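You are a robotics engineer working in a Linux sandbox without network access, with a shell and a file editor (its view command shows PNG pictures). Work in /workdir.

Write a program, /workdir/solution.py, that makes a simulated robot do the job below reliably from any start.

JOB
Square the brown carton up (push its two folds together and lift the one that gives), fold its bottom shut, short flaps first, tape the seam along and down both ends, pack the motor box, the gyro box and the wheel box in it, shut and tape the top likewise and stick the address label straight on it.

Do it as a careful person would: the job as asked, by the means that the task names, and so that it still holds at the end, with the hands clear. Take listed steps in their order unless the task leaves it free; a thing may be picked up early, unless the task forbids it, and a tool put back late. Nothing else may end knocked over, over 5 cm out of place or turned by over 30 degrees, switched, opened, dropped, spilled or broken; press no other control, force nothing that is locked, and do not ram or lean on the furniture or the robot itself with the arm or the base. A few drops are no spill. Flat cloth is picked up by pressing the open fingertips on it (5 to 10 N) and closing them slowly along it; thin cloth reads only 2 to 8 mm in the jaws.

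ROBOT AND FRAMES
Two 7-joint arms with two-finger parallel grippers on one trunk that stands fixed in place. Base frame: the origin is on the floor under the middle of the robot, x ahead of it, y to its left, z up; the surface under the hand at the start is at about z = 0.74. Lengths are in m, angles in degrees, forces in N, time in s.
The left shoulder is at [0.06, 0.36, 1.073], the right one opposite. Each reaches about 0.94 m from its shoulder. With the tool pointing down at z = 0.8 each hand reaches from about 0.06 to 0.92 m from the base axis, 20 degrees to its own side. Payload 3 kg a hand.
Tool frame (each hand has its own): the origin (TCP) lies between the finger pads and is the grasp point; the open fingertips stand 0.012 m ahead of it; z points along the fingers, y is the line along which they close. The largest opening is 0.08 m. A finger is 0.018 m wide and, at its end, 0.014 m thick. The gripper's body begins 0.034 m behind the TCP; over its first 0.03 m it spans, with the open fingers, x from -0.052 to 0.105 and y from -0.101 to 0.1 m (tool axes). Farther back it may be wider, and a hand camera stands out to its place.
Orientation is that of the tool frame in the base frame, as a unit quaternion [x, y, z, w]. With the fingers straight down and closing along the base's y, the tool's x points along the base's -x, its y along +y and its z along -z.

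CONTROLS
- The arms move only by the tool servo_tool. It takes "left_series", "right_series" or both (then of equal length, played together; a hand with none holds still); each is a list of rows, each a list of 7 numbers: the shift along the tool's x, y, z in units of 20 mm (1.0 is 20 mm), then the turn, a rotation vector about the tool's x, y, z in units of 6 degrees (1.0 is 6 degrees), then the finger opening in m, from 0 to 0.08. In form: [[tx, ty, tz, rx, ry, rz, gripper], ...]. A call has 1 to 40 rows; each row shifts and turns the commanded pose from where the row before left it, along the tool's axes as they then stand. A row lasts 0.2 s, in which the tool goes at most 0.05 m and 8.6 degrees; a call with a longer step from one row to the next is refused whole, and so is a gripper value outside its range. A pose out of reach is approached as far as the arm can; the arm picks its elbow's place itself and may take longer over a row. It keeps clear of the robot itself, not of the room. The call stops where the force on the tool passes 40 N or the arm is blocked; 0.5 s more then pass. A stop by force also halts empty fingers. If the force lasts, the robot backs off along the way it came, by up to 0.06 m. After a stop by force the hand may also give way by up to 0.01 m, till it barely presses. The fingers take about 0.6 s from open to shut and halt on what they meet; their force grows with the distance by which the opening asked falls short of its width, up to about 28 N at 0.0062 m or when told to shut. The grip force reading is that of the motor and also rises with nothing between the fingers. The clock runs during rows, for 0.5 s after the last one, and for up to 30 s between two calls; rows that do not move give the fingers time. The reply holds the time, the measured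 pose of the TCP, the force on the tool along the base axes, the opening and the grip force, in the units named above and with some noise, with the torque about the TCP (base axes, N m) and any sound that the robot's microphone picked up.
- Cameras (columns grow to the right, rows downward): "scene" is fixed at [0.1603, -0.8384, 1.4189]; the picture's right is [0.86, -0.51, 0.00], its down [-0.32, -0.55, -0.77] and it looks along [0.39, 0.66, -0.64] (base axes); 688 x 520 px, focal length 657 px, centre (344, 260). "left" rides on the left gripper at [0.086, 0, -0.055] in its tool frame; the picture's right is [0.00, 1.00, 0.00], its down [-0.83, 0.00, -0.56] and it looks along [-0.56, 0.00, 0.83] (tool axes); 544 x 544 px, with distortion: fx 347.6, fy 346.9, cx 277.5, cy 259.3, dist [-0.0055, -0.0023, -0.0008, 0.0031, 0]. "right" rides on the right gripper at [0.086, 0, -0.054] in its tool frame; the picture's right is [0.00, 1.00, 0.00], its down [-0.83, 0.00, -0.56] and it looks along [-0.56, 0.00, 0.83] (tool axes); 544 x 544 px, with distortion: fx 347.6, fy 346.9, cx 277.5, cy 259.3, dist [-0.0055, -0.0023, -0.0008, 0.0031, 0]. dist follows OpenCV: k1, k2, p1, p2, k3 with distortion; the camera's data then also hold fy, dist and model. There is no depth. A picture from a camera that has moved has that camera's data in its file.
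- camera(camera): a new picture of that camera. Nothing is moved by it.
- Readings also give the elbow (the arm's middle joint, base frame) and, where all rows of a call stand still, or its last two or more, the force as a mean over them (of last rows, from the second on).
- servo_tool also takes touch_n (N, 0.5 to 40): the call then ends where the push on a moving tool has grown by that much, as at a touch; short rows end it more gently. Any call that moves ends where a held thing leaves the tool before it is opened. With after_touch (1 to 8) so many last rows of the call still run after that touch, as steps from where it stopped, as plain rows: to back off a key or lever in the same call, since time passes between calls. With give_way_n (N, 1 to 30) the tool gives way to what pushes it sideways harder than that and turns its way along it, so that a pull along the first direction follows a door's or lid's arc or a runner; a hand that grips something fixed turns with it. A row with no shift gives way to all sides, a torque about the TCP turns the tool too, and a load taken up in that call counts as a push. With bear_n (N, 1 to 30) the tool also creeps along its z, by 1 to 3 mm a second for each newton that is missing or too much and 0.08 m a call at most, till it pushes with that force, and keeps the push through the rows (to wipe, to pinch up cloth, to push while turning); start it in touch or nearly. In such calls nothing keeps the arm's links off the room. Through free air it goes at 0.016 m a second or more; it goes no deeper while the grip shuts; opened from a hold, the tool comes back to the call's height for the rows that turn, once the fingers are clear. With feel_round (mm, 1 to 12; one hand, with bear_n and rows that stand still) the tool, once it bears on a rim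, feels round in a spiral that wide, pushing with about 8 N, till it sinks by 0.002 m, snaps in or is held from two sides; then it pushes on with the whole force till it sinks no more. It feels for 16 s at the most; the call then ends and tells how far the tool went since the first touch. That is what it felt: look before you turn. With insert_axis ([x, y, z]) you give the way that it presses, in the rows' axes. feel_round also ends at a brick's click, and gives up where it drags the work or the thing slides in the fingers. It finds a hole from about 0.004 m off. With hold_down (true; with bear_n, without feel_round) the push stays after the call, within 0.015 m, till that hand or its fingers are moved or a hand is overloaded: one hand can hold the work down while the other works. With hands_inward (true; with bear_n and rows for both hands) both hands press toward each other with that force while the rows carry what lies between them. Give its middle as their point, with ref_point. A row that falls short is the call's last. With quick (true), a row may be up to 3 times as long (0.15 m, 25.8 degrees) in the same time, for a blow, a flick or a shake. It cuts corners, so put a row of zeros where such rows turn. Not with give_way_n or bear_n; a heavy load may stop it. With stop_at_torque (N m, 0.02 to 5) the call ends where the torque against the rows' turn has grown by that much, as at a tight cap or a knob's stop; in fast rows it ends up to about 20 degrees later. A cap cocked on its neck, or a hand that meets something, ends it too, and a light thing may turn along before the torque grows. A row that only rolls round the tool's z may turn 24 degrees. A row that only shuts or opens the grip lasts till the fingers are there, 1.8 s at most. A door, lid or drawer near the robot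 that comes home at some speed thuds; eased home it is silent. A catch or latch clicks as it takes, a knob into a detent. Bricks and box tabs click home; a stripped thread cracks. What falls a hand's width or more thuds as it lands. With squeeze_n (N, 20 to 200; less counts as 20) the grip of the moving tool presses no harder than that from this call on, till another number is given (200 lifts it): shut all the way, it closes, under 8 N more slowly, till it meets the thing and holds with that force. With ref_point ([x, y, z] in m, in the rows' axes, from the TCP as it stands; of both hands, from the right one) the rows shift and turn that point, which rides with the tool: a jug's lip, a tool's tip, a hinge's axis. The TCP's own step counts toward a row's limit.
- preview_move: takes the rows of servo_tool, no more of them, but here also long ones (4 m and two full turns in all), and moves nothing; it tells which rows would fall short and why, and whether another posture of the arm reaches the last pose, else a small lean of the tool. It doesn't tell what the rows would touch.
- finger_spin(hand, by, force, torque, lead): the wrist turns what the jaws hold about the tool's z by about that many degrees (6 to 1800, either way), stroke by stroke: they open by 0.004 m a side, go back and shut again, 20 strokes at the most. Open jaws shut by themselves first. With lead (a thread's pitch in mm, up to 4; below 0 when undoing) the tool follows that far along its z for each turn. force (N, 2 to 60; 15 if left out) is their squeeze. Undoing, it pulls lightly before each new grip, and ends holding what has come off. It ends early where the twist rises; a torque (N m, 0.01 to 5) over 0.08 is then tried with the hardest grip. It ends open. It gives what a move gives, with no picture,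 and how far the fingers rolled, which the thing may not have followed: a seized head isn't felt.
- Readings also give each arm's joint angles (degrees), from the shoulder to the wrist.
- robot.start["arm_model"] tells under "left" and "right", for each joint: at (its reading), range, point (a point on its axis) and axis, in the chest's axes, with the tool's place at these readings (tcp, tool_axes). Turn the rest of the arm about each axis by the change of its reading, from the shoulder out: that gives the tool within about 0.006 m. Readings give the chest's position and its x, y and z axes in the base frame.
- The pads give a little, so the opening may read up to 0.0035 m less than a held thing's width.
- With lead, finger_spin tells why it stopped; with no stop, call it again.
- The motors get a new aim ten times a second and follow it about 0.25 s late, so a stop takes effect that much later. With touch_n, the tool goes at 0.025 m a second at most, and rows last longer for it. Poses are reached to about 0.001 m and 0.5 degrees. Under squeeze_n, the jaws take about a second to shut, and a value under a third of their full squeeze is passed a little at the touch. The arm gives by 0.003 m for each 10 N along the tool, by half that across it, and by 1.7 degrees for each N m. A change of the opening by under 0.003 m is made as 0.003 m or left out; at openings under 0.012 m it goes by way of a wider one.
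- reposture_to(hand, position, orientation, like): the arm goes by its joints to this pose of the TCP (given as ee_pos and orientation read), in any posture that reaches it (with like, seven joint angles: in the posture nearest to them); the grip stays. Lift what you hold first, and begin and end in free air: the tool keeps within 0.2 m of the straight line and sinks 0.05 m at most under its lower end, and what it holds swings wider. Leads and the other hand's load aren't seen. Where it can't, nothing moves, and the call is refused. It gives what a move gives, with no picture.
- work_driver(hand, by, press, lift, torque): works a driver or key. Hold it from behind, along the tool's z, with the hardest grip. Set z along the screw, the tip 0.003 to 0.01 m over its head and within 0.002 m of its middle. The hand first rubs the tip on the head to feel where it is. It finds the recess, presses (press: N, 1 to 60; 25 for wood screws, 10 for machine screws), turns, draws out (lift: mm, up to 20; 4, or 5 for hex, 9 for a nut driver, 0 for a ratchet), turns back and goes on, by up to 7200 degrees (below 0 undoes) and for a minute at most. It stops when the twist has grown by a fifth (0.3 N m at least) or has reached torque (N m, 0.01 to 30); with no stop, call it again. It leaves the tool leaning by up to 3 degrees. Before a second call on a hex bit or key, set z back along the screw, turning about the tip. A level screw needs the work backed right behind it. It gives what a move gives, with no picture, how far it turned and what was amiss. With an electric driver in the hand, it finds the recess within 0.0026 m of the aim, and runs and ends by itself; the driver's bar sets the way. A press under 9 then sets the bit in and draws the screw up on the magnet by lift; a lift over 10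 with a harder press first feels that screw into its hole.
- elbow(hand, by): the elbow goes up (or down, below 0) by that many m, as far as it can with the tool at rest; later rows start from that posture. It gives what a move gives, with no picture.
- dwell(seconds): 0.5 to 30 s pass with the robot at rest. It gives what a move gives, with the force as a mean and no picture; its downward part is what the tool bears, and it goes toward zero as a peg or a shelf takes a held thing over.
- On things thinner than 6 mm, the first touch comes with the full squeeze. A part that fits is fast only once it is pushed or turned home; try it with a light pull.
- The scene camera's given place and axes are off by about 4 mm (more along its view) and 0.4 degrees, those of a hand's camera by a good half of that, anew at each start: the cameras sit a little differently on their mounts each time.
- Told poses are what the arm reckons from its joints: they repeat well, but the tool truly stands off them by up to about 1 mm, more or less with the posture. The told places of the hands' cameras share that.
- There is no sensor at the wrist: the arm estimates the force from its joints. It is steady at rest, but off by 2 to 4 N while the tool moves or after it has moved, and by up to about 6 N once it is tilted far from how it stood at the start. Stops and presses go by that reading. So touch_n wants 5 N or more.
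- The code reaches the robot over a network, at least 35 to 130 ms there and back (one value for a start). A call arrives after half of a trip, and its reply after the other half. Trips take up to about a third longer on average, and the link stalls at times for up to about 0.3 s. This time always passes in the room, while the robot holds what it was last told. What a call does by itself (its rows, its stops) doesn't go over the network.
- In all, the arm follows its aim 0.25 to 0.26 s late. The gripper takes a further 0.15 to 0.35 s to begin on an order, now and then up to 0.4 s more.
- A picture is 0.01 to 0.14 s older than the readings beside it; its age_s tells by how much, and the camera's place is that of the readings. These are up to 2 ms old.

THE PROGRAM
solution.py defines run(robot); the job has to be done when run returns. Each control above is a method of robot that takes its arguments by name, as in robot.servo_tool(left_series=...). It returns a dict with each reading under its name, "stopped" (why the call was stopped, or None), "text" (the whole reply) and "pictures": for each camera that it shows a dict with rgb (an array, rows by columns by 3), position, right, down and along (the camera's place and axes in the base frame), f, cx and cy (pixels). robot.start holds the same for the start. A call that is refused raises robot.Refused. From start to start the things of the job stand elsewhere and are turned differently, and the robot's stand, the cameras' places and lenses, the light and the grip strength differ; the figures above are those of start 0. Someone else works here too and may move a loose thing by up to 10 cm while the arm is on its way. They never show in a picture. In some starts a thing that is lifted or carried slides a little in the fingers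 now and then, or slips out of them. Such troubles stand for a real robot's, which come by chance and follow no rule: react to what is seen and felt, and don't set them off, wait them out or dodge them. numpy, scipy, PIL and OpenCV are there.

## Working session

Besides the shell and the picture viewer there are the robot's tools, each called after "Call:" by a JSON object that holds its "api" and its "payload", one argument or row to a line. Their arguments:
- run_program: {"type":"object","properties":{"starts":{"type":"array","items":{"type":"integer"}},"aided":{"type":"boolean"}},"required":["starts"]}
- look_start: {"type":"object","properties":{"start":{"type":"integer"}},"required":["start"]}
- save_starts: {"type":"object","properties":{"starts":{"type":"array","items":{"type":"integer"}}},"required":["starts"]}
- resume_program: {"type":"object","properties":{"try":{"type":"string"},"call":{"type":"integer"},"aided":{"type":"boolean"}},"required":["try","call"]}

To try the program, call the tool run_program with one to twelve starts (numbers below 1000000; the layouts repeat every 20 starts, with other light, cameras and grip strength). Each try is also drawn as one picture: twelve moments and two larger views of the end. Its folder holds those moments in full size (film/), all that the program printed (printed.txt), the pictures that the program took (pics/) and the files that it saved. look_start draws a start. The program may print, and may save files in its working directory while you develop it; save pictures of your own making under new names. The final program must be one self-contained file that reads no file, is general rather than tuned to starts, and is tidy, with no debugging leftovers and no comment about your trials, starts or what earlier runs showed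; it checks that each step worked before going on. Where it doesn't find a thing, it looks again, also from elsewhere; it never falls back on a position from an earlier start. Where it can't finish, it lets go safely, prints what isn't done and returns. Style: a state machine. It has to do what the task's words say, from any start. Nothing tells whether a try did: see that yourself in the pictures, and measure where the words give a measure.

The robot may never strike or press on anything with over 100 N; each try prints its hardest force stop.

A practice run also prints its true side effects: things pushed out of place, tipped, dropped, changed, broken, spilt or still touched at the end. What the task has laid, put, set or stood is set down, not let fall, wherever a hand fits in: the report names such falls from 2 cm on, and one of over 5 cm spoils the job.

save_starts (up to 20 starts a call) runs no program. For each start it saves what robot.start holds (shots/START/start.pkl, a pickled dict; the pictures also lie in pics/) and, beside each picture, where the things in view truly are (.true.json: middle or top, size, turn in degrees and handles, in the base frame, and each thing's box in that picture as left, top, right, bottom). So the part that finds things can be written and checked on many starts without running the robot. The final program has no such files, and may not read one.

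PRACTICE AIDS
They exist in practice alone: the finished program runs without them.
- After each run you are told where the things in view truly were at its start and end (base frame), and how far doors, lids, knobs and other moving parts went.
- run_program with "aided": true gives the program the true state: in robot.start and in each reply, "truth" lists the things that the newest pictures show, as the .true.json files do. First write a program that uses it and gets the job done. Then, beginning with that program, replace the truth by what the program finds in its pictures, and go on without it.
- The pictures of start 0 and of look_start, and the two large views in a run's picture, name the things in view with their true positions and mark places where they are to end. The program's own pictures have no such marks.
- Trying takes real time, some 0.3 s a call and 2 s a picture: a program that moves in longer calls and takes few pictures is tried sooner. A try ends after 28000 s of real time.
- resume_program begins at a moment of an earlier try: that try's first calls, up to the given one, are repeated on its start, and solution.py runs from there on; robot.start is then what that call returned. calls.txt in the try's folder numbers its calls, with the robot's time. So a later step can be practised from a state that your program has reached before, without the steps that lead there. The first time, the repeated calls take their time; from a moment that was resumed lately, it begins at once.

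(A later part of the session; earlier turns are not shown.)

```bash
cd /workdir; cat src/c_moves.py src/f_job.py
```

```text
# ---------------------------------------------------------------- where the hands go
# Each function gives hand poses in the frame of the thing that is worked on.

NEAR_EDGE, FAR_EDGE = vec(0.009, 0, 0.012), vec(-0.009, 0, 0.012)  # of the fingertips, as from the camera
GUN_GRIP = Pose(ORIGIN, np.diag([-1.0, 1, -1]))


def leaning(push, degrees, camera):
    """Fingers down and tipped toward push; camera tells the side on which the camera rides."""
    return axes(push * sin(degrees) - Z * cos(degrees), camera)


def at(frame, beats):
    """Turns a list of {hand: pose in that frame} into {hand: list of poses in the base frame}."""
    return {hand: [frame @ beat[hand] for beat in beats] for hand in beats[0]}


def backstop(rise=0.0):
    """The left fingertips behind the flat carton's left fold."""
    return put(FAR_EDGE, vec(-FLAT_LENGTH - 0.0075, 0, rise), leaning(X, 5, -X))


def at_fold(x, z):
    """The right fingertips at the flat carton's right fold."""
    return put(NEAR_EDGE, vec(x, 0, z), leaning(-X, 20, -X))


def opening_arc(angle):
    """Where the right fold is led while the walls stand at that angle, and how the backstop rises.

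    Past the ride angle the left wall leans on the left hand's body, and the carton slides away from it.
    """
    ride, arm = 49.7, 0.0625
    leaned = np.clip(angle, ride, 98)
    x = 0.138 + 2 * WIDTH * (cos(angle) - 1) + np.interp(angle, (10, 30), (0, 0.008)) + arm * (cos(ride) - cos(leaned))
    z = 0.0082 + 2 * WIDTH * (sin(angle) - 0.035) - np.interp(angle, (50, 60), (0, 0.002))
    return x, z, arm * (sin(leaned) - sin(ride))


def tube_clamp(gap):
    """Both hands on the end walls of the squared tube, which lies with its top flaps toward y."""
    down = (Y - Z) / math.sqrt(2)
    return {hand: put(NEAR_EDGE, 0.035 * Z - inward * (LENGTH + BOARD + gap),
                      axes(inward * sin(55) + down * cos(55), inward))
            for hand, inward in ((LEFT, X), (RIGHT, -X))}


def flap_pinch(rise=0.0):
    """The right hand astride the upright right long flap."""
    return Pose(vec(0, -WIDTH - BOARD / 2, LONG_HINGE + FLAP - 0.016 + rise), DOWN)


SHORT_OPENING = 0.055


def on_short_flaps(inside, height):
    """Each hand astride an end wall, its inner fingertip that far inside and above the hinge."""
    beat = {}
    for hand, inward in ((LEFT, X), (RIGHT, -X)):
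        R = leaning(inward, 18, SIDE[hand] * Y) @ turned(Y, -18)
        finger = vec(0, math.copysign(SHORT_OPENING / 2, R[:, 1] @ inward), 0.012)
        beat[hand] = put(finger, inward * (inside - LENGTH) + Z * (SHORT_HINGE + height), R)
    return beat


def on_long_flaps(angle, rise=0.0):
    """The fingertips on the outside of the long flaps, folded in by that angle."""
    beat = {}
    for hand in HANDS:
        inward = -SIDE[hand] * Y
        R = leaning(inward, 22, -inward)
        along, face = inward * sin(angle) + Z * cos(angle), Z * sin(angle) - inward * cos(angle)
        reach = FLAP * along + 0.019 * R[:, 2] if angle < -22 else 0.048 * along
        point = -inward * WIDTH + Z * (LONG_HINGE + rise) + reach + BOARD * face - SIDE[hand] * 0.02 * X
        beat[hand] = put(FAR_EDGE, point, R)
    return beat


def in_long_flaps(angle, rise=0.0):
    """The fingertips on the inside of the long flaps, folded in by that angle."""
    beat = {}
    for hand in HANDS:
        inward = -SIDE[hand] * Y
        point = (-inward * WIDTH + Z * (LONG_HINGE + rise) - SIDE[hand] * 0.02 * X
                 + 0.05 * (inward * sin(angle) + Z * cos(angle)))
        beat[hand] = put(NEAR_EDGE, point, leaning(inward, 20, -inward))
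    return beat


def on_both_short_flaps(rise):
    """The left fingertips on both short flaps, out of the right long flap's sweep."""
    return put(NEAR_EDGE, vec(0, 0.04, SHORT_HINGE + rise), leaning(-Y, 12, Y))


def box_grip(size, rise=0.0):
    """A hand on the box's upper rim, a little toward the end at which its camera rides."""
    return Pose(vec(-0.014, 0, size[2] / 2 + 0.003 + rise), DOWN)


def in_carton(end, height):
    """A hand between the short flaps, toward that end (1 is far, -1 near), its camera toward the other."""
    return Pose(vec(0.029 * end, 0, height), axes(-Z, -end * X))


def across_seam(rise):
    """The left fingertips on both long flaps, near the robot's end, the wrist away from the right arm."""
    push = vec(cos(50), -sin(50), 0)
    return put(NEAR_EDGE, vec(-0.06, 0, LID + rise), leaning(push, 30, -push))


def beside_seam(rise):
    """The left fingertips on the left edge of the lid, out of the gun's way."""
    return put(NEAR_EDGE, vec(-0.01, 0.058, LID + rise), leaning(-Y, 30, Y))


def gun_at(x, z, lean):
    """The gun with its roller there, running toward the robot, its handle leaning back by that angle."""
    nose, roll = -Z * cos(lean) - X * sin(lean), X * cos(lean) - Z * sin(lean)
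    return put(ROLLER, vec(x, 0, z), np.column_stack([nose, roll, np.cross(nose, roll)]))


def gun_way(*stations):
    """Poses of the gun through stations of (x, z, lean), close enough to keep the roller on its line."""
    poses = []
    for start, stop in zip(stations, stations[1:]):
        start, stop = vec(*start), vec(*stop)
        size = max(math.hypot(*(stop - start)[:2]) / 0.007, abs(stop[2] - start[2]) / 3, 1)
        poses += [gun_at(*(start + share * (stop - start))) for share in span(0, 1, 1 / size)]
    return poses


def side_clamp(lean, gap):
    """Both hands on the long walls of the carton standing upright, leaning from above by that angle.

    With a lean below 0 they lean from below, and the fingertips' other edge bears.
    """
    beat = {}
    for hand in HANDS:
        inward = -SIDE[hand] * Y
        R = axes(inward * cos(lean) - Z * sin(lean), Z)
        edge, height = (NEAR_EDGE, 0.022) if lean >= 0 else (FAR_EDGE, 0.004)
        beat[hand] = put(edge, height * Z - inward * (WIDTH + BOARD + gap), R)
    return beat


CAMERA = Pose(vec(0.086, 0, -0.055), Rotation.from_matrix(
    np.column_stack([Y, vec(-0.828, 0, -0.561), vec(-0.561, 0, 0.828)])).as_matrix())


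def viewpoint(target, bearing, elevation, distance):
    """The hand whose camera sees the target from that bearing, clear of its own fingers."""
    back = vec(cos(bearing), sin(bearing), 0)
    eye = target + distance * (back * cos(elevation) + Z * sin(elevation))
    along = -back * cos(elevation - 8) - Z * sin(elevation - 8)
    return Pose(eye, axes(along, np.cross(back, Z))) @ CAMERA.inverse()



def on_label(x, z, pitch):
    """The left hand holding the label by the end from which the frame's x runs."""
    return Pose(vec(x, 0, z), axes(X * cos(pitch) - Z * sin(pitch), Y))


def label_press(x, z, lean=0):
    """The right fingertips side by side on the label, leaning away from the left hand."""
    return put(NEAR_EDGE if lean else 0.012 * Z, vec(x, 0, z), leaning(-X, lean, X))

# ---------------------------------------------------------------- the job

class Roller:
    """Leads the tape gun's roller over the carton and learns from its touch where it truly is."""

    def __init__(self, arms, carton, hold, station):
        self.arms, self.carton, self.hold, self.station = arms, carton, hold, station
        self.offset = ORIGIN

    def go(self, *stations):
        way = [self.carton @ pose.shifted(self.offset) @ self.hold for pose in gun_way(self.station, *stations)]
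        self.arms.move({RIGHT: way + way[-1:]})
        self.station = stations[-1]
        print('   roller', self.arms.robot.n, np.round(vec(*self.station) * [1e3, 1e3, 1], 1), 'give', np.round(1e3 * self.give(), 1), 'off', np.round(1e3 * self.offset, 1), np.round(self.arms.force(RIGHT) @ self.carton.R), self.arms.gap(RIGHT), self.arms.heard[-30:])

    def give(self):
        """How far the roller stays behind its aim, in the carton's axes."""
        roller = self.hold.inverse()(ROLLER)
        return (self.arms.pose(RIGHT)(roller) - self.arms.aim[RIGHT](roller)) @ self.carton.R

    def bear(self, normal):
        """Presses the roller on the face with that normal, neither too lightly nor too hard."""
        wanted, share = (0.0048, 1.0) if normal[2] else (0.0065, 0.9)
        for _ in range(5):
            excess = self.give() @ normal - wanted
            if abs(excess) < 0.0013:
                return
            self.offset = self.offset + normal * np.clip(excess / share, -0.006, 0.012)
            self.go(self.station)
        raise Trouble("the roller did not find the carton")

    def clear_corner(self):
        """Raises the roller till the far wall no longer holds it back."""
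        for _ in range(5):
            if self.give()[0] < 0.0005:
                return
            self.offset = self.offset + 0.004 * Z
            self.go(self.station)
        raise Trouble("the roller did not get over the edge")


class Job:
    """The state machine: each state does one step, checks it and returns the next state."""

    def __init__(self, robot):
        self.robot = robot
        self.arms = Arms(robot)
        self.end = "bottom"
        self.bench = place(0.52, -0.17, 0, 14)

    # -- helpers

    def look(self, poses):
        self.arms.travel(poses, opening=0.08)
        return [View(self.robot.camera(camera=hand), hand) for hand in poses]

    def look_around(self, target, distance=0.33):
        return self.look({hand: viewpoint(target, 130 * SIDE[hand], 48, distance) for hand in HANDS})

    def work(self, frame, beats, **options):
        return self.arms.move(at(frame, beats), **options)

    def reach(self, frame, beat, **options):
        self.arms.travel({hand: frame @ pose for hand, pose in beat.items()}, **options)

    def slide(self, hand, touch, way, opening):
        """Presses the fingertips on a thing and draws it along; touch is the hand's pose in its frames."""
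        arms = self.arms
        arms.travel({hand: (way[0] @ touch).shifted(0.03 * Z)}, opening=opening)
        arms.shift([hand], -0.027 * Z, step=0.01)
        arms.shift([hand], -0.008 * Z, step=0.003); peek(self, None, tag='press')
        arms.move({hand: [(frame @ touch).shifted(-0.005 * Z) for frame in way]}, step=0.01, turn=4); peek(self, None, tag='slid')
        arms.shift([hand], 0.04 * Z, step=0.015)

    def see_carton(self):
        self.carton, self.flaps = find_carton(self.look_around(self.carton.p), self.carton)

    # -- states

    def survey(self):
        views = self.look({hand: viewpoint(vec(0.5, y, TABLE), 180, 65, 0.45) for hand, y in ((LEFT, 0.05), (RIGHT, -0.33))})
        self.flat = find_flat(views)
        self.gun = find_gun(views)
        return self.square_up

    def square_up(self):
        arms, flat = self.arms, self.flat
        start = {LEFT: backstop(0.007), RIGHT: at_fold(FLAT_LENGTH + 0.01, 0.0082)}
        self.reach(flat, {hand: pose.shifted(0.05 * Z) for hand, pose in start.items()}, opening=0.04)
        self.work(flat, [start], step=0.02)
        self.work(flat, [{LEFT: backstop(-0.007)}], step=0.002, touch_n=6)
        level = (flat.inverse() @ arms.aim[LEFT]).p[2] - backstop().p[2] + 0.0003
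        print("level", level)
        self.work(flat, [{LEFT: backstop(level), RIGHT: at_fold(0.138, 0.0082)}], step=0.004)
        beats = [{LEFT: backstop(level + rise), RIGHT: at_fold(x, z)} for x, z, rise in map(opening_arc, span(2, 98, 2))]
        self.work(flat, beats[:24])
        self.work(flat, beats[24:])
        away = [beats[-1][LEFT].shifted(by) for by in (-0.02 * X, -0.03 * X + 0.08 * Z, -0.08 * X + 0.22 * Z)]
        self.work(flat, [{LEFT: pose} for pose in away])
        bend = lambda angles: [{RIGHT: at_fold(*opening_arc(angle)[:2])} for angle in angles]
        self.work(flat, bend(span(98, 130, 2))); peek(self, 'left')
        arms.dwell(10); peek(self, 'left')
        self.work(flat, bend(span(130, 90, 5))); peek(self, 'left')
        arms.shift([RIGHT], flat.R @ vec(0.02, 0, 0.05), step=0.01)
        self.tube = flat @ place(-0.03, 0, 0.071)
        return self.stand_up

    def stand_up(self):
        arms = self.arms
        self.tube, angle = find_tube(self.look_around(self.tube.p), self.tube)
        tube = self.tube
        self.reach(tube.shifted(0.1 * Z), tube_clamp(0.04), opening=0.03)
        self.work(tube, [tube_clamp(0.02)])
        self.work(tube, [tube_clamp(-0.004)], step=0.004)
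        self.work(tube.shifted(0.08 * Z), [tube_clamp(-0.004)], step=0.01)
        goal = place(*self.bench.p[:2], ON_FLAPS, -90)
        ways = [tube.shifted(0.08 * Z).blend(goal.shifted(0.04 * Z), share) @ twist(X, -90 * share) for share in span(0, 1, 1 / 18)]
        arms.move({hand: [frame @ pose for frame in ways] for hand, pose in tube_clamp(-0.004).items()})
        stood = goal @ twist(X, -90)
        self.work(stood, [tube_clamp(-0.004)], step=0.006)
        self.work(stood, [tube_clamp(0.03)], step=0.006)
        self.work(stood.shifted(0.15 * Z), [tube_clamp(0.05)])
        self.carton = goal @ twist(Z, 180)
        return self.turn_to_bench

    def turn_to_bench(self):
        arms = self.arms
        self.see_carton()
        carton, goal = self.carton, self.bench.shifted(ON_FLAPS * Z)
        arms.travel({LEFT: PARK[LEFT], RIGHT: carton @ flap_pinch(0.06)}, opening=0.03)
        self.work(carton, [{RIGHT: flap_pinch()}], step=0.02)
        arms.grip(RIGHT, 0)
        arms.move({RIGHT: [carton.blend(goal, share) @ flap_pinch(0.012) for share in np.linspace(0, 1, 14)]})
        self.work(goal, [{RIGHT: flap_pinch()}], step=0.004)
        arms.grip(RIGHT, 0.025)
        self.work(goal, [{RIGHT: flap_pinch(0.07)}])
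        self.carton = goal
        return self.fold_short_flaps

    def fold_short_flaps(self):
        arms = self.arms
        self.see_carton()
        carton = self.carton
        arms.park(); joints(self)
        arms.travel({RIGHT: carton @ on_short_flaps(-0.018, 0.1)[RIGHT]}, opening=SHORT_OPENING)
        arms.travel({LEFT: carton @ on_short_flaps(-0.018, 0.1)[LEFT]}, opening=SHORT_OPENING); joints(self)
        self.work(carton, [on_short_flaps(-0.016, 0.042)], step=0.02)
        self.work(carton, [on_short_flaps(0.03, 0.042), on_short_flaps(0.03, -0.01)], step=0.006); peek(self)
        self.work(carton, [on_short_flaps(0.026, -0.022)], step=0.004); peek(self)
        self.work(carton, [on_short_flaps(0.02, -0.03)], step=0.004); peek(self)
        self.work(carton, [on_short_flaps(0.012, -0.035)], step=0.004); peek(self)
        arms.dwell(6); peek(self)
        self.work(carton, [on_short_flaps(0.026, -0.022), on_short_flaps(0.03, -0.01), on_short_flaps(0.03, 0.05)], step=0.008); peek(self)
        self.work(carton, [on_short_flaps(-0.01, 0.1)])
        arms.travel({LEFT: PARK[LEFT]})
        return self.fold_long_flaps

    def fold_long_flaps(self):
        arms = self.arms
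        self.see_carton()
        carton = self.carton
        first = min(self.flaps["left"], self.flaps["right"]) - 14
        self.reach(carton, on_long_flaps(first, 0.07), opening=0.06)
        self.work(carton, [on_long_flaps(first)], step=0.02)
        last = first
        for a in (20, 40, 60, 92):
            self.work(carton, [on_long_flaps(angle) for angle in span(last, a, 5)]); last = a; peek(self)
        arms.dwell(4)
        self.work(carton, [on_long_flaps(angle) for angle in span(92, 30, 10)] + [on_long_flaps(25, 0.08)])
        return self.take_gun

    def take_gun(self):
        arms = self.arms
        self.see_carton()
        carton = self.carton
        self.gun = find_gun(self.look({RIGHT: viewpoint(self.gun(0.06 * X), 180, 62, 0.36)}))
        hand = self.gun @ GUN_GRIP
        arms.travel({LEFT: carton @ across_seam(0.08), RIGHT: hand.shifted(0.06 * Z)}, opening=0.06)
        arms.move({LEFT: [carton @ across_seam(-0.012)], RIGHT: [hand]}, step=0.006)
        arms.grip(RIGHT, 0)
        arms.shift([RIGHT], 0.05 * Z, step=0.02)
        self.hold = GUN_GRIP
        return self.tape

    def tape(self):
        arms, carton = self.arms, self.carton
        end, top = LENGTH + BOARD, LID
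        arms.travel({RIGHT: (carton @ gun_at(end - 0.02, top + 0.07, 0) @ self.hold).shifted(-0.18 * carton.R[:, 1])}, height=1.1)
        arms.move({RIGHT: [carton @ gun_at(end + 0.03, top + 0.06, 10) @ self.hold]}, step=0.03)
        roller = Roller(arms, carton, self.hold, (end + 0.03, top + 0.06, 10))
        roller.go((end + 0.025, top - TAIL, 25), (end + 0.005, top - TAIL, 25))
        roller.bear(X)
        roller.go((end + 0.005, top - 0.003, 25), (end + 0.005, top + 0.013, 25))
        roller.clear_corner()
        roller.go((end - 0.002, top + 0.013, 25), (end - 0.002, top + 0.0065, 25))
        roller.bear(Z)
        roller.go((end - 0.075, top + 0.0065, 20))
        self.work(carton, [{LEFT: across_seam(0.05)}], step=0.015)
        self.work(carton, [{LEFT: across_seam(0.05).shifted(0.1 * Y)}, {LEFT: beside_seam(0.04).shifted(0.04 * Y)}, {LEFT: beside_seam(0.01)}], opening=0.08)
        self.work(carton, [{LEFT: beside_seam(-0.009)}], step=0.005)
        roller.go((-0.03, top + 0.007, -10), (-end + 0.02, top + 0.0055, -40), (-end + 0.008, top + 0.0055, -47))
        roller.bear(Z)
        roller.go((-end + 0.002, top + 0.0055, -50), (-end - 0.007, top + 0.009, -55), (-end - 0.013, top + 0.002, -55),
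                  (-end - 0.011, top - 0.006, -55), (-end - 0.004, top - 0.012, -55))
        roller.bear(-X)
        arms.heard = ""
        roller.go((-end - 0.004, top - TAIL, -55), (-end - 0.004, top - TAIL, -46))
        for lean in range(-42, -29, 4):
            if "snap" in arms.heard:
                break
            roller.go((-end - 0.004, top - TAIL, lean))
        roller.go((-end - 0.03, top - TAIL, -35), (-end - 0.035, top + 0.05, -20), (-end, top + 0.08, 0))
        self.work(carton, [{LEFT: beside_seam(0.05)}])
        return self.put_gun_back

    def put_gun_back(self):
        arms = self.arms
        hand = self.gun @ self.hold
        arms.move({RIGHT: [arms.aim[RIGHT].shifted(vec(0.1, -0.15, 0))]})
        arms.travel({LEFT: PARK[LEFT], RIGHT: hand.shifted(0.06 * Z)}, height=1.1)
        arms.move({RIGHT: [hand]}, step=0.008)
        arms.grip(RIGHT, 0.05)
        arms.shift([RIGHT], 0.08 * Z)
        return self.turn_over if self.end == "bottom" else self.take_label

    def turn_over(self):
        arms = self.arms
        self.see_carton()
        upright = self.carton @ twist(Y, 180)
        self.reach(upright.shifted(0.1 * Z), side_clamp(-45, 0.04), opening=0.06); peek(self, None)
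        self.work(upright, [side_clamp(-45, 0.02)], step=0.02)
        self.work(upright, [side_clamp(-45, -0.006)], step=0.004); peek(self, 'scene')
        high = place(*self.bench.p[:2], 0.96, self.bench.yaw)
        goal = self.bench.shifted(ON_BOTTOM * Z)
        self.work(high @ twist(Y, 180), [side_clamp(-45, -0.006)], step=0.015); peek(self, 'scene')
        self.work(high @ twist(Y, 180), [side_clamp(lean, -0.006) for lean in span(-45, -1, 5)]); peek(self, 'scene')
        for a, b in ((-180, -90), (-90, 0)):
            beats = [{hand: twist(Y, angle) @ pose for hand, pose in side_clamp(-1, -0.006).items()} for angle in span(a, b, 6)]
            self.work(high, beats); peek(self, 'scene'); print([arms.reading[h + '_joint angles'] for h in HANDS])
        self.work(high, [side_clamp(lean, -0.006) for lean in span(0, 30, 5)]); peek(self, 'scene')
        self.work(goal.shifted(0.02 * Z), [side_clamp(30, -0.006)], step=0.015); peek(self, 'scene')
        self.work(goal, [side_clamp(30, -0.006)], step=0.004); peek(self, 'scene')
        self.work(goal, [side_clamp(30, 0.03)], step=0.006)
        self.work(goal.shifted(0.16 * Z), [side_clamp(30, 0.07)])
        self.carton, self.end = goal, "top"
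        self.see_carton()
        return self.splay

    def splay(self):
        arms, carton = self.arms, self.carton
        self.reach(carton, in_long_flaps(16, 0.05), opening=0.06)
        self.work(carton, [in_long_flaps(16)], step=0.01)
        self.work(carton, [in_long_flaps(angle) for angle in span(16, -85, 6)]); peek(self)
        arms.dwell(5)
        self.work(carton, [in_long_flaps(angle) for angle in span(-85, -15, 10)] + [in_long_flaps(-15, 0.07)])
        self.see_carton()
        arms.travel({RIGHT: PARK[RIGHT]})
        self.waiting = list(BOXES)
        return self.pack

    def pack(self):
        arms, carton = self.arms, self.carton
        name = self.waiting[0]
        size, end = BOXES[name], -1 if name == "motor box" else 1
        box = find_box(self.look({LEFT: viewpoint(vec(0.5, 0.1, TABLE), 180, 70, 0.4)}), name)
        if name == "wheel box" and box.p[0] > 0.5:
            self.slide(LEFT, Pose(vec(0, 0, size[2] / 2 + 0.012), box.R.T @ DOWN), [box, box.shifted(vec(-0.04, 0.03, 0))], 0.014)
            return self.pack
        box = min((box, box @ twist(Z, 180)), key=lambda pose: abs(wrist_angle(LEFT, pose @ box_grip(size))[0] - WRIST_MIDDLE))
        arms.travel({LEFT: box @ box_grip(size, 0.05)}, opening=0.07)
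        self.work(box, [{LEFT: box_grip(size)}], step=0.015)
        arms.grip(LEFT, 0); peek(self, None, tag=name)
        arms.travel({LEFT: carton @ in_carton(end, 0.17)}, height=1.0)
        self.work(carton, [{LEFT: in_carton(end, 0.06)}], step=0.02); peek(self, 'scene')
        self.work(carton, [{LEFT: in_carton(end, 0.012)}], step=0.005); T = peek(self, 'left'); print(T.get(name))
        arms.grip(LEFT, size[1] + 0.006); T = peek(self, 'left'); print(T.get(name))
        self.work(carton, [{LEFT: in_carton(end, 0.16)}], step=0.02); T = peek(self, 'left'); print(T.get(name))
        self.waiting.pop(0)
        return self.pack if self.waiting else self.fold_top_shorts

    def fold_top_shorts(self):
        arms = self.arms
        self.see_carton()
        carton = self.carton
        arms.park(); joints(self)
        arms.travel({RIGHT: carton @ on_short_flaps(-0.018, 0.1)[RIGHT]}, opening=SHORT_OPENING)
        arms.travel({LEFT: carton @ on_short_flaps(-0.018, 0.1)[LEFT]}, opening=SHORT_OPENING); joints(self)
        self.work(carton, [on_short_flaps(-0.016, 0.042)], step=0.02)
        self.work(carton, [on_short_flaps(0.03, 0.042), on_short_flaps(0.03, -0.007)], step=0.006); peek(self)
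        arms.dwell(5)
        self.work(carton, [on_short_flaps(0.03, 0.05)], step=0.008); peek(self)
        self.work(carton, [on_short_flaps(-0.01, 0.1)])
        arms.travel({LEFT: PARK[LEFT]})
        return self.fold_top_longs

    def fold_top_longs(self):
        arms = self.arms
        self.see_carton()
        carton = self.carton
        first = min(self.flaps["left"], self.flaps["right"]) - 14
        self.reach(carton, {LEFT: on_both_short_flaps(0.09), RIGHT: on_long_flaps(first, 0.08)[RIGHT].shifted(-0.01 * Y)}, opening=0.08)
        self.work(carton, [{LEFT: on_both_short_flaps(-0.004), RIGHT: on_long_flaps(first)[RIGHT]}], step=0.008); peek(self, 'left', 'right', 'scene')
        last = first
        for a in (-20, 10, 30, 55):
            self.work(carton, [{RIGHT: on_long_flaps(angle)[RIGHT]} for angle in span(last, a, 5)]); last = a; peek(self)
        self.work(carton, [{LEFT: on_both_short_flaps(0.09).shifted(0.02 * Y)}], step=0.015); peek(self)
        first -= 6
        self.work(carton, [{LEFT: on_long_flaps(first, 0.08)[LEFT].shifted(0.01 * Y)}, {LEFT: on_long_flaps(first)[LEFT]}], step=0.015); peek(self)
        last = first
        for a in (-20, 10, 55):
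            self.work(carton, [{LEFT: on_long_flaps(angle)[LEFT]} for angle in span(last, a, 5)]); last = a; peek(self)
        self.work(carton, [on_long_flaps(angle) for angle in span(55, 92, 5)]); peek(self)
        arms.dwell(4)
        self.work(carton, [on_long_flaps(angle) for angle in span(92, 30, 10)] + [on_long_flaps(25, 0.08)]); peek(self)
        return self.take_gun

    def take_label(self):
        arms = self.arms
        arms.park()
        self.label = L = place(0.63, 0.109, 0.815, -59 + 90)
        arms.travel({LEFT: L @ on_label(-0.085, 0.04, 38), RIGHT: viewpoint(L.p, -75, 25, 0.33)}, opening=0.05); joints(self)
        self.work(L, [{LEFT: on_label(-0.07, 0.012, 38)}], step=0.02)
        self.work(L, [{LEFT: on_label(-0.034, 0.012, 38)}], step=0.006); T = peek(self, 'left'); print(T.get('address label'))
        arms.grip(LEFT, 0); T = peek(self, 'left'); print(T.get('address label'))
        self.work(L, [{LEFT: on_label(-0.03, 0.04, 38)}, {LEFT: on_label(-0.02, 0.09, 38)}], step=0.006); T = peek(self, 'right', 'left'); print(T.get('address label'), arms.pose(LEFT))
        return self.stick_label

    def stick_label(self):
        arms = self.arms
        spot = self.carton @ place(0, 0.0355, LID)
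        def say(*cams):
            T = peek(self, *cams).get('address label')
            if T: print('      label', np.round(1e3 * spot.inverse()(T['centre']), 1), wrap(T['yaw'] + 90 - spot.yaw), T['tilt'], np.round(1e3 * (vec(*T['foot_top_z']) - spot.p[2]), 1))
        arms.travel({RIGHT: viewpoint(spot.p, spot.yaw - 80, 20, 0.3)})
        arms.travel({LEFT: spot @ on_label(-0.011, 0.09, 42)}, height=1.0); joints(self); say('right')
        for x, z, pitch in ((-0.011, 0.063, 42), (-0.021, 0.05, 45), (-0.028, 0.035, 49), (-0.0314, 0.021, 52)):
            self.work(spot, [{LEFT: on_label(x, z, pitch)}], step=0.004); say('right')
        arms.travel({RIGHT: spot @ label_press(0.06, 0.05, 35)}, opening=0.02, height=1.0); joints(self)
        self.work(spot, [{RIGHT: label_press(0.03, 0.012, 35)}], step=0.01)
        self.work(spot, [{RIGHT: label_press(0.03, -0.004, 35)}], step=0.004); say('left', 'scene')
        arms.grip(LEFT, 0.008); say('left')
        self.work(spot, [{LEFT: on_label(-0.045, 0.024, 52)}], step=0.004); say('left')
        self.work(spot, [{LEFT: on_label(-0.07, 0.03, 52)}], step=0.004); say('left')
        self.work(spot, [{LEFT: on_label(-0.12, 0.09, 52)}], step=0.02); say('left')
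        self.work(spot, [{RIGHT: label_press(0.03, 0.03, 35)}], step=0.01); say('left')
        return self.press_label

    def press_label(self):
        return None
```

```bash
cd /workdir; cat dev/build.sh dev/harness.py dev/truth.py dev/last.sh
```

```text
#!/bin/bash
cd /workdir; echo "$@" > dev/stop
cat src/a_base.py src/b_arms.py src/c_moves.py src/f_job.py dev/harness.py dev/truth.py > solution.py; python3 -m py_compile solution.py

# ================= dev harness
import pickle, glob, builtins, sys, os, traceback, time as _time
np.set_printoptions(suppress=True,linewidth=200,precision=4)
_log=open('log.txt','w')
def print(*a,**k): builtins.print(*a,file=_log,flush=True)
class Spy:
    def __init__(s,r): s.r=r; s.start=r.start; s.n=0; s.state=''; s.T={}
    def __getattr__(s,k):
        f=getattr(s.r,k)
        if not callable(f) or k=='preview_move': return f
        def g(*a,**kw):
            s.n+=1; r=f(*a,**kw)
            if k=='camera':
                T={t['name'].replace('brown carton','C').strip():t for t in r.get('truth',[]) if 'centre' in t}
                r['T']=T; pic=r['pictures'][kw['camera']]
                if T and getattr(s,'keep',True):
                    os.makedirs('data',exist_ok=True)
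                    pickle.dump(dict(T=T,state=s.state,cam=kw['camera'],pic={k:v for k,v in pic.items() if k!='rgb'},png=cv2.imencode('.png',pic['rgb'])[1]),open('data/%03d_%s_%s.pkl'%(s.n,s.state,kw['camera']),'wb'))
            else:
                extra=[l for l in r['text'].split('\n') if ('out of reach' in l or 'itself' in l)]
                if r['stopped'] and 'changed by' not in r['stopped']: print('   STOP',s.n,r['stopped'][:300])
                snd=[r[k] for k in r if 'heard' in k and r[k]]
                if snd and getattr(s,'sounds',True): print('   SOUND',s.n,snd)
                if extra: print('   NOTE',s.n,str(extra)[:300])
            return r
        return g
def tline(T):
    s=''
    for n,t in sorted(T.items()):
        if n.startswith('C ') and 'now' in t and abs(t['now'])>1.6 and n not in('C back wall',) and not(n=='C right wall' and 'C left wall' in T): s+=' %s=%g'%(''.join(w[0] for w in n.split()[1:]),t['now'])
    if 'C' in T: s+=' | C %s yaw %s tilt %s'%(T['C']['centre'],T['C']['yaw'],T['C']['tilt'])
    return s
def peek(job,*cams,tag=''):
    L=job.arms.reading; f=lambda v,n:' '.join('%.*f'%(n,x) for x in v); T={}
    job.robot.keep=False
    for c in (cams or ('left','right')):
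        if c: T.update(job.robot.camera(camera=c)['T'])
    job.robot.keep=True
    print('  %d t=%.0f %s'%(job.robot.n,L['time_s'],tag),*['%s[%s] F[%s] g%.1f j4=%.0f|'%(h[0],f(L[h+'_ee_pos'],3),f(L[h+'_ft_force'],0),1000*L[h+'_finger_gap'],L[h+'_joint angles'][3]) for h in HANDS],*[L[k] for k in L if 'heard' in k],tline(T))
    return T
def joints(job):
    L=job.arms.reading
    for h in HANDS: print('     ',h[0],np.round(L[h+'_joint angles']).astype(int),'elbow',np.round(L[h+'_elbow'],2))
def plain(o):
    if isinstance(o,Pose): return ('__pose__',o.p,o.R)
    if isinstance(o,dict): return {k:plain(v) for k,v in o.items()}
    if type(o) in(list,tuple): return type(o)(plain(v) for v in o)
    if type(o).__name__ in('Room',): return ('__obj__',type(o).__name__,plain(o.__dict__))
    return o
def unplain(o):
    if type(o) is tuple and len(o)==3 and isinstance(o[0],str):
        if o[0]=='__pose__': return Pose(o[1],o[2])
        if o[0]=='__obj__': x=object.__new__(globals()[o[1]]); x.__dict__.update(unplain(o[2])); return x
    if isinstance(o,dict): return {k:unplain(v) for k,v in o.items()}
    if type(o) in(list,tuple): return type(o)(unplain(v) for v in o)
    return o
def mark(job,name):
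    job.arms.dwell(0.5); L=job.arms.reading
    pickle.dump(dict(t=L['time_s'],p=np.r_[L['left_ee_pos'],L['right_ee_pos']],state=name,n=job.robot.n,
        job=plain({k:v for k,v in job.__dict__.items() if k not in('robot','arms') and not callable(v) or isinstance(v,Pose)}),arms=plain(dict(aim=job.arms.aim,opening=job.arms.opening))),open('ck_%03d_%s.pkl'%(job.robot.n,name),'wb'))
    print('==',name,'call',job.robot.n,'t=%.0f'%L['time_s']); job.robot.state=name; joints(job)
def resume(job):
    st=job.robot.start
    if st['time_s']==0: return None
    key=np.r_[st['left_ee_pos'],st['right_ee_pos']]
    for f in sorted(glob.glob('/workdir/runs/*/ck_*_*.pkl'),reverse=True):
        c=pickle.load(open(f,'rb'))
        if 'job' in c and abs(c['t']-st['time_s'])<0.35 and np.abs(c['p']-key).max()<0.0015:
            job.__dict__.update(unplain(c['job'])); job.arms.__dict__.update(unplain(c['arms'])); job.robot.n=c['n']; print('resumed',f); job.robot.state=c['state']
            return getattr(job,c['state'])
    raise RuntimeError('no checkpoint')

class View:
    def __init__(s,reply,cam): s.T=reply['T']
def merged(views):
    T={}
    for v in views: T.update(v.T)
    print('   truth',tline(T)); return T
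def find_flat(views):
    T=merged(views)['C']; return place(*T['centre'][:2],TABLE,T['yaw'])@place(0.066,0,0)
def find_gun(views):
    T=merged(views)['red tape gun']; print('   gun',T['centre'],T['yaw'],T['tilt']); return place(*T['centre'][:2],GUN_HEIGHT,T['yaw'])@place(-0.0523,-0.0173,0)
def find_box(views,name):
    T=merged(views)[name]; return place(*T['centre'],T['yaw'])
def middle(T):
    for a,b in(('C','C back wall'),('C left wall','C right wall')):
        if a in T and b in T: return (vec(*T[a]['centre'])+vec(*T[b]['centre']))/2
def find_tube(views,guess):
    T=merged(views); return place(*middle(T)[:2],TABLE+0.071,T['C']['yaw']),180-T['C back wall']['now']
def find_carton(views,guess):
    T=merged(views); c=middle(T); w=T['C'] if 'C' in T else T['C back wall']
    yaw=T['C']['yaw'] if 'C' in T else heading(vec(*T['C left wall']['centre'])-vec(*T['C right wall']['centre']))
    P=place(*c[:2],guess.p[2],guess.yaw+wrap(yaw-guess.yaw,180)); flaps=dict(left=0,right=0,near=0,far=0)
    for n,t in T.items():
        if n.endswith('flap'):
            q=P.inverse()(t['centre'])
            if ('bottom' in n)==(guess.p[2]>0.82): flaps[('left' if q[1]>0 else 'right') if n.split()[1] in('front','back') else ('far' if q[0]>0 else 'near')]=t['now']
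    return P,flaps
def run(robot):
    job=Job(Spy(robot)); state=resume(job); first=state is not None; state=state or job.survey
    stop=open('/workdir/dev/stop').read().split()
    while state:
        if not first: mark(job,state.__name__)
        if state.__name__ in stop and not first: break
        first=False
        try: state=state()
        except Exception as e:
            print(traceback.format_exc()[-900:]); peek(job,'scene','left','right'); joints(job); break
#!/bin/bash
# usage: last.sh cols scale pattern range
D=$(ls -d /workdir/runs/* | tail -1)
cut -c1-260 $D/log.txt
[ -n "$1" ] && python3 /workdir/dev/mont.py /workdir/tmp/m.png $1 $2 $(ls $D/pics/*$3.png | grep -v /000_ | sed -n "${4:-1,99}p")
```

```bash
cd /workdir; cat dev/dry.py dev/kin.py dev/vis.py dev/mont.py dev/lay.py; cat tmp/k3.py tmp/k5.py; ls runs | tail -40; ls shots 2>/dev/null
```

```text
import sys; sys.path.insert(0,'/workdir/dev')
import kin, numpy as np
src=''.join(open('/workdir/src/'+f).read() for f in ('a_base.py','b_arms.py','c_moves.py'))
exec(src)
ARM={LEFT:kin.L,RIGHT:kin.Rr}
def check(hand,poses,q=None,show=1):
    a=ARM[hand]; out=a.path([(P.p,P.R) for P in poses],q=q,show=False)
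    Q=np.array([o[0] for o in out]); ok=[o[1] for o in out]
    if show: print(hand[0],'ok' if all(ok) else 'BAD%s'%[i for i,o in enumerate(ok) if not o][:6],'min',Q.min(0).round().astype(int),'max',Q.max(0).round().astype(int))
    return Q,ok
def segdist(a,b,c,d):
    t=np.linspace(0,1,15)[:,None]; P=a+t*(b-a); Q=c+t*(d-c); return np.linalg.norm(P[:,None]-Q[None],axis=2).min()
def caps(h,q):
    p,R,P,A=ARM[h].fk(q)
    return dict(upper=(P[0],P[2],0.065),elbow=(P[2],P[3],0.065),fore=(P[3],P[4],0.065),wrist=(P[4],P[6]-R[:,2]*0.107,0.06),top=(P[6]-R[:,2]*0.14,P[6]-R[:,2]*0.0,0.05))
def armgap(ql,qr):
    return min((round(segdist(a,b,c,d)-r-s,3),n,m) for n,(a,b,r) in caps(LEFT,ql).items() for m,(c,d,s) in caps(RIGHT,qr).items())
import pickle,numpy as np,math
from scipy.spatial.transform import Rotation as Rot
np.set_printoptions(suppress=True,precision=3,linewidth=200)
_M=pickle.load(open('/workdir/shots/0/start.pkl','rb'))['arm_model']
CH=np.array([0,0,1.073])
def V(*a): return np.array(a,float)
def unit(v): v=np.asarray(v,float); return v/np.linalg.norm(v)
def rod(a,t):
    K=np.array([[0,-a[2],a[1]],[a[2],0,-a[0]],[-a[1],a[0],0]]); return np.eye(3)+math.sin(t)*K+(1-math.cos(t))*K@K
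def rot(a,d): return rod(unit(a),math.radians(d))
def frame(z, x=None, y=None):
    z=unit(z)
    if x is not None:
        x=np.asarray(x,float); x=unit(x-z*(x@z)); y=np.cross(z,x)
    else:
        y=np.asarray(y,float); y=unit(y-z*(y@z)); x=np.cross(y,z)
    return np.column_stack([x,y,z])
X,Y,Z=np.eye(3); DOWN=frame(-Z,x=-X)
class Arm:
    def __init__(s,h):
        m=_M[h]; s.at=np.array(m['at']); s.lim=np.array(m['range']); s.P=np.array(m['point'])+CH; s.A=np.array([unit(a) for a in m['axis']])
        s.tcp=np.array(m['tcp'])+CH; s.R=Rot.from_matrix(np.array(m['tool_axes']).T).as_matrix(); s.h=h
        s.home=V(10,0,0,130,0,55,10)
    def fk(s,q):
        R=np.eye(3); t=np.zeros(3); P=[];A=[]
        for i in range(7):
            P.append(R@s.P[i]+t); A.append(R@s.A[i])
            r=rod(s.A[i],math.radians(q[i]-s.at[i])); t=R@(s.P[i]-r@s.P[i])+t; R=R@r
        return R@s.tcp+t,R@s.R,np.array(P),np.array(A)
    def ik(s,p,R,q,n=60,bias=0.0):
        q=np.array(q,float)
        for it in range(n):
            pp,RR,P,A=s.fk(q); e=np.r_[p-pp,0.2*Rot.from_matrix(R@RR.T).as_rotvec()]
            if np.linalg.norm(e)<2e-4 and (bias==0 or it>25): return q,True
            J=np.vstack([np.cross(A,pp-P).T,0.2*A.T]); Ji=J.T@np.linalg.inv(J@J.T+1e-4*np.eye(6))
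            dq=np.degrees(Ji@e)
            if bias:
                mid=s.lim.mean(1); half=(s.lim[:,1]-s.lim[:,0])/2; u=(q-mid)/half
                dq+=(np.eye(7)-Ji@J)@(-bias*(u**5*60+ (q-s.home)/half*np.array([1,.3,2,.3,.3,.3,0])*3)) *(it<22)
            dq*=min(1,15/max(1e-9,abs(dq).max())); q=np.clip(q+dq,s.lim[:,0]+1,s.lim[:,1]-1)
        return q,np.linalg.norm(e)<1e-3
    def margin(s,q): return np.minimum(q-s.lim[:,0],s.lim[:,1]-q).min()
    def path(s,poses,q=None,bias=1.0,show=True):
        q=s.home if q is None else q; out=[]; p0,R0=s.fk(q)[:2]
        for p,R in poses:
            w=Rot.from_matrix(R0.T@R).as_rotvec(); n=int(max(np.linalg.norm(p-p0)/0.04,np.degrees(np.linalg.norm(w))/10))+1; good=True
            for k in range(1,n+1):
                q,ok=s.ik(p0+(p-p0)*k/n,R0@Rot.from_rotvec(w*k/n).as_matrix(),q,bias=bias); good&=ok
            p0,R0=p,R; out.append((q,ok))
            if show:
                P=s.fk(q)[2]; print(s.h[0],'ok ' if good else ('end' if ok else 'BAD'),np.round(q).astype(int),'m%3d'%s.margin(q),'elb',P[3].round(2),'wr',P[4].round(2))
        return out
    def capsules(s,q):
        p,R,P,A=s.fk(q)
        return [(P[0],P[2],0.065),(P[2],P[3],0.065),(P[3],P[4],0.065),(P[4],P[6]-R[:,2]*0.107,0.06),(P[6]-R[:,2]*0.14,P[6]-R[:,2]*0.03,0.05)]
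L=Arm('left'); Rr=Arm('right')
import json,cv2,numpy as np
def load(path):
    path=path[:-4] if path.endswith('.png') else path
    c=json.load(open(path+'.json'))
    c={k:(np.array(v) if isinstance(v,list) else v) for k,v in c.items()}
    c['rgb']=cv2.imread(path+'.png')[...,::-1].copy()
    return c
def KD(c):
    return np.array([[c['f'],0,c['cx']],[0,c.get('fy',c['f']),c['cy']],[0,0,1.]]), np.array(c.get('dist',np.zeros(5)),float)
def axes(c): return np.array([c['right'],c['down'],c['along']],float)
def project(c,P):
    P=np.asarray(P,float); q=(P.reshape(-1,3)-c['position'])@axes(c).T
    K,D=KD(c); x=q[:,0]/q[:,2]; y=q[:,1]/q[:,2]; r2=np.minimum(x*x+y*y,4); k=1+D[0]*r2+D[1]*r2*r2+D[4]*r2**3
    xd=x*k+2*D[2]*x*y+D[3]*(r2+2*x*x); yd=y*k+D[2]*(r2+2*y*y)+2*D[3]*x*y
    return np.stack([K[0,0]*xd+K[0,2],K[1,1]*yd+K[1,2]],-1).reshape(P.shape[:-1]+(2,))
def ray(c,uv):
    K,D=KD(c); n=cv2.undistortPoints(np.asarray(uv,float).reshape(-1,1,2),K,D).reshape(-1,2)
    d=np.c_[n,np.ones(len(n))]@axes(c); return d/np.linalg.norm(d,axis=1,keepdims=True)
def onz(c,uv,z):
    d=ray(c,uv); return c['position']+d*((z-c['position'][2])/d[:,2:])
def tri(obs):
    A=np.zeros((3,3)); b=np.zeros(3)
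    for c,uv in obs:
        d=ray(c,uv)[0]; M=np.eye(3)-np.outer(d,d); A+=M; b+=M@c['position']
    return np.linalg.solve(A,b)
def ortho(c,o,ex,ey,nx,ny,res):
    u,v=np.meshgrid(np.arange(nx),np.arange(ny))
    P=np.asarray(o)+u[...,None]*res*np.asarray(ex)+v[...,None]*res*np.asarray(ey)
    uv=project(c,P).astype(np.float32)
    return cv2.remap(c['rgb'],uv[...,0],uv[...,1],cv2.INTER_CUBIC)
def grid(im,res,o2,step=0.02,sx=1,sy=-1):
    im=im.copy(); h,w=im.shape[:2]
    for k in range(-100,100):
        x=k*step; u=int(round((x-o2[0])/res*sx))
        if 0<=u<w: cv2.line(im,(u,0),(u,h),(0,200,255),1); cv2.putText(im,'%.2f'%x,(u+1,10),0,0.35,(255,255,0),1)
        v=int(round((x-o2[1])/res*sy))
        if 0<=v<h: cv2.line(im,(0,v),(w,v),(0,200,255),1); cv2.putText(im,'%.2f'%x,(0,v-1),0,0.35,(255,255,0),1)
    return im
def save(n,im): cv2.imwrite(n,im[...,::-1])
import sys,cv2,numpy as np
def mont(files,out,cols=3,scale=1.0):
    ims=[cv2.imread(f) for f in files]
    ims=[cv2.resize(i,None,fx=scale,fy=scale,interpolation=cv2.INTER_CUBIC if scale>1 else cv2.INTER_AREA) for i in ims]
    h=max(i.shape[0] for i in ims); w=max(i.shape[1] for i in ims)
    cols=min(cols,len(ims))
    rows=(len(ims)+cols-1)//cols
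    g=np.zeros((rows*h,cols*w,3),np.uint8)
    for k,(i,f) in enumerate(zip(ims,files)):
        cv2.putText(i,f.split('/')[-1][:-4],(4,16),0,0.5,(0,255,255),1)
        g[k//cols*h:k//cols*h+i.shape[0],k%cols*w:k%cols*w+i.shape[1]]=i
    cv2.imwrite(out,g)
if __name__=='__main__':
    mont(sys.argv[4:],sys.argv[1],int(sys.argv[2]),float(sys.argv[3]))
import pickle,glob,numpy as np
def truth(s):
    T={}
    for f in sorted(glob.glob('/workdir/runs/04[678]_start%d/data/*.pkl'%(20+s))): T.update(pickle.load(open(f,'rb'))['T'])
    return T
if __name__=='__main__':
    for s in range(20):
        T=truth(s); f=lambda n:('%5.2f %5.2f %4.0f'%(*T[n]['centre'][:2],T[n]['yaw']) if n in T else '       -        ')
        print('%2d'%s,'|'.join(f(n) for n in('C','label feeder','red tape gun','carton leaflet','new propeller')))
exec(open('/workdir/dev/dry.py').read())
import itertools,pickle
from multiprocessing import Pool
QP={LEFT:np.array([17,-27,0,144,0,62,17.]),RIGHT:np.array([-9,-25,0,143,0,62,-9.])}
def fly(hand,a,b,q,height=1.04):
    A=object.__new__(Arms); A.aim={hand:a}; A.reading={hand+'_joint angles':q}
    legs=A.flight(hand,b,height); return legs[0]+legs[1][::2]+legs[1][-1:]+legs[2]
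def seq(beats,frame,height=1.04):
    out={}
    for hand in beats[0]:
        poses=[frame@b[hand] for b in beats]
        pre=fly(hand,PARK[hand],poses[0],QP[hand],height)
        Q,ok=check(hand,pre+poses,QP[hand],show=0); n=len(pre)
        out[hand]=(Q[n:],all(ok),min(ARM[hand].margin(q) for q in Q[n:]))
    m=min(v[2] if v[1] else -9 for v in out.values())
    g=min(armgap(a,b)[0] for a,b in zip(out[LEFT][0],out[RIGHT][0])) if len(out)==2 else 0.099
    return int(m),int(1000*min(g,0.099))
end,top=LENGTH+BOARD,LID
def tests(B):
    r={}
    for nm,z in(('b',ON_FLAPS),('t',ON_BOTTOM)):
        C=B.shifted(z*Z)
        r['short'+nm]=seq([on_short_flaps(-0.018,0.1),on_short_flaps(-0.016,0.042),on_short_flaps(0.03,0.042),on_short_flaps(0.02,-0.03 if nm=='b' else -0.007)],C)
        r['long'+nm]=seq([on_long_flaps(-20 if nm=='b' else -60,0.08)]+[on_long_flaps(a) for a in(-20,30,92)],C)
        g=lambda *s:gun_at(*s)@GUN_GRIP
        r['tape'+nm]=seq([{LEFT:across_seam(0),RIGHT:g(end-0.02,top+0.07,0).shifted(-0.18*Y)}]+[{LEFT:across_seam(0),RIGHT:g(*s)} for s in((end+0.03,top+0.06,10),(end+0.02,top-0.056,15),(end,top+0.01,20),(end-0.075,top+0.007,20))]+
           [{LEFT:beside_seam(0),RIGHT:g(*s)} for s in((end-0.075,top+0.007,20),(-0.03,top,-10),(-end+0.02,top,-40),(-end-0.012,top,-55),(-end-0.008,top-0.056,-55),(-end-0.03,top-0.056,-35))],C,1.1)
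    C=B.shifted(ON_BOTTOM*Z)
    r['both']=seq([{LEFT:on_both_short_flaps(0),RIGHT:on_long_flaps(a)[RIGHT]} for a in(-60,0,55)],C)
    r['label']=seq([{LEFT:on_label(-0.011,0.09,42),RIGHT:label_press(0.06,0.05,35)},{LEFT:on_label(-0.03,0.02,52),RIGHT:label_press(0.03,0,35)},{LEFT:on_label(-0.12,0.09,52),RIGHT:label_press(0.03,0,35)}],C@place(0,0.0355,LID))
    hi=Pose(vec(0,0,0.96),np.eye(3)); fl=twist(Y,180); w=lambda F,b:{h:F@p for h,p in b.items()}
    r['flip']=seq([w(place(0,0,0.953)@fl,side_clamp(-45,0.04)),w(place(0,0,0.853)@fl,side_clamp(-45,0)),w(hi@fl,side_clamp(-45,0)),w(hi@fl,side_clamp(-1,0))]+[w(hi@twist(Y,a),side_clamp(-1,0)) for a in(-135,-90,-45,0)]+[w(hi,side_clamp(30,0)),w(place(0,0,0.786),side_clamp(30,0))],B)
    return r
def one(k): return k,tests(place(k[0],k[1],0,k[2]))
if __name__=='__main__':
    ks=list(itertools.product((0.45,0.49,0.54,0.6),(-0.05,-0.14,-0.23,-0.32),(0,12,24)))
    R=dict(Pool(2).map(one,ks)); pickle.dump(R,open('/workdir/tmp/k3.pkl','wb'))
    print(' '*16,*['%-8s'%n for n in R[ks[0]]])
    for k in ks: print('%.2f %.2f %3d  '%k,*['%3d/%-4d'%v for v in R[k].values()])
exec(open('/workdir/tmp/k3.py').read().split('def tests')[0])
def tests(F):
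    r={}
    start={LEFT: backstop(0.007), RIGHT: at_fold(FLAT_LENGTH + 0.01, 0.0082)}
    beats=[start]+[{LEFT: backstop(rise), RIGHT: at_fold(x, z)} for x, z, rise in map(opening_arc,(30,60,98))]
    away=beats[-1][LEFT].shifted(-0.08*X+0.22*Z)
    beats+=[{LEFT:away,RIGHT:at_fold(*opening_arc(a)[:2])} for a in(98,130)]
    r['sq']=seq(beats,F)
    tube=F@place(-0.03,0,0.071); w=lambda F,b:{h:F@p for h,p in b.items()}
    goal=place(0.52,-0.17,ON_FLAPS,-90)
    ways=[tube.shifted(0.1*Z),tube]+[tube.shifted(0.08 * Z).blend(goal.shifted(0.04 * Z), share) @ twist(X, -90 * share) for share in(0,.33,.66,1)]
    r['st']=seq([w(f,tube_clamp(0)) for f in ways],place(0,0,0))
    return r
def one(k): return k,tests(place(k[0],k[1],TABLE,k[2]))
if __name__=='__main__':
    yaws=(-130,-110,-90,-70,-50,-30,-10,5)
    ks=list(itertools.product((0.36,0.44,0.54,0.66),(-0.08,-0.19,-0.3),yaws))
    R=dict(Pool(2).map(one,ks))
    print(' '*10,*['%-15d'%y for y in yaws])
    for k in ks[::len(yaws)]: print('%.2f %.2f'%k[:2],*['%2d/%-3d %2d/%-3d |'%(*R[(*k[:2],y)]['sq'],*R[(*k[:2],y)]['st']) for y in yaws])
026_start6
027_start6
028_start6
029_start6
030_start6
031_start6
032_start6
033_start6
034_start6
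035_start6
036_start6
037_start6
038_start6
039_start6
040_start6
041_start6
042_start6
043_start6
044_start6
045_start6
046_start20
046_start21
047_start22
047_start23
047_start24
047_start25
047_start26
047_start27
047_start28
047_start29
047_start30
047_start31
047_start32
047_start33
048_start34
048_start35
048_start36
048_start37
048_start38
048_start39
0
1
10
11
12
13
14
15
16
17
18
19
2
3
4
5
6
7
8
9
```

```bash
cd /workdir; python3 dev/lay.py; ls runs/047_start22/data runs/047_start22/pics; python3 dev/mont.py tmp/m.png 4 0.75 $(ls runs/047_start27/pics/*.png | grep -v /000_)
```

```text
 0  0.48 -0.25 -110| 0.61 -0.05  -88| 0.54 -0.53   -4|       -        | 0.45 -0.71    0
 1  0.47 -0.27   -1| 0.63 -0.07  -91| 0.54 -0.55   10| 0.83 -0.25  -90| 0.45 -0.71    0
 2  0.54 -0.10  -80| 0.74  0.00 -102| 0.57 -0.39   18|       -        | 0.55 -0.56    0
 3  0.41 -0.20 -111| 0.59 -0.02 -116| 0.44 -0.50   -7| 0.80 -0.24  -85| 0.45 -0.66    0
 4  0.57 -0.23    3| 0.78  0.01 -113| 0.67 -0.45   16|       -        |       -        
 5  0.52 -0.07  -90| 0.69  0.13  -90| 0.55 -0.43    2|       -        | 0.55 -0.56    0
 6  0.50 -0.11  -95| 0.66  0.13  -59| 0.59 -0.45   -9|       -        | 0.50 -0.56    0
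 7  0.48 -0.15  -34| 0.65  0.17  -90| 0.51 -0.44    9| 0.86 -0.27  -88| 0.50 -0.56    0
 8  0.57 -0.17  -94| 0.72  0.06  -82| 0.59 -0.51   13| 0.92 -0.29  -93| 0.55 -0.66    0
 9  0.39 -0.06  -82| 0.61  0.17 -115| 0.54 -0.34    1| 0.81 -0.07  -90| 0.45 -0.51    0
10  0.54 -0.15 -100| 0.61  0.08  -78| 0.49 -0.45   12| 0.78 -0.23  -90| 0.45 -0.61    0
11  0.42 -0.12  -90| 0.58  0.08  -90| 0.45 -0.48    2| 0.82 -0.21  -90| 0.45 -0.61    0
12  0.40 -0.15  -94| 0.66  0.04  -94| 0.55 -0.48   -9| 0.88 -0.26  -91| 0.50 -0.61    0
13  0.52 -0.19 -117| 0.62  0.04 -103| 0.49 -0.52   -9| 0.80 -0.32  -92| 0.45 -0.66    0
14  0.45 -0.05 -111| 0.59  0.21  -53| 0.47 -0.36   -7| 0.79 -0.15  -86| 0.45 -0.51    0
15  0.33 -0.10  -88| 0.60  0.13  -72| 0.45 -0.43   -7| 0.79 -0.20  -81| 0.45 -0.56    0
16  0.47 -0.19   -1| 0.65  0.09 -107| 0.53 -0.42   -6| 0.85 -0.23  -90| 0.50 -0.56    0
17  0.57 -0.14  -89| 0.73  0.04 -107| 0.55 -0.43  -11| 0.91 -0.29  -92| 0.55 -0.66    0
18  0.50 -0.19 -116| 0.67  0.01  -68| 0.56 -0.51   -2| 0.88 -0.26  -90| 0.50 -0.66    0
19  0.49 -0.16  -22| 0.59  0.04 -109| 0.55 -0.42   18| 0.87 -0.12  -85| 0.50 -0.56    0
runs/047_start22/data:
002_survey_left.pkl
003_survey_right.pkl
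005_survey_left.pkl
006_survey_right.pkl
008_near_right.pkl
009_near_left.pkl
012_box_left.pkl
014_box_left.pkl
016_box_left.pkl

runs/047_start22/pics:
000_left.json
000_left.png
000_right.json
000_right.png
000_scene.json
000_scene.png
002_left.json
002_left.png
003_right.json
003_right.png
005_left.json
005_left.png
006_right.json
006_right.png
009_right.json
009_right.png
010_left.json
010_left.png
014_left.json
014_left.png
016_left.json
016_left.png
019_left.json
019_left.png
```

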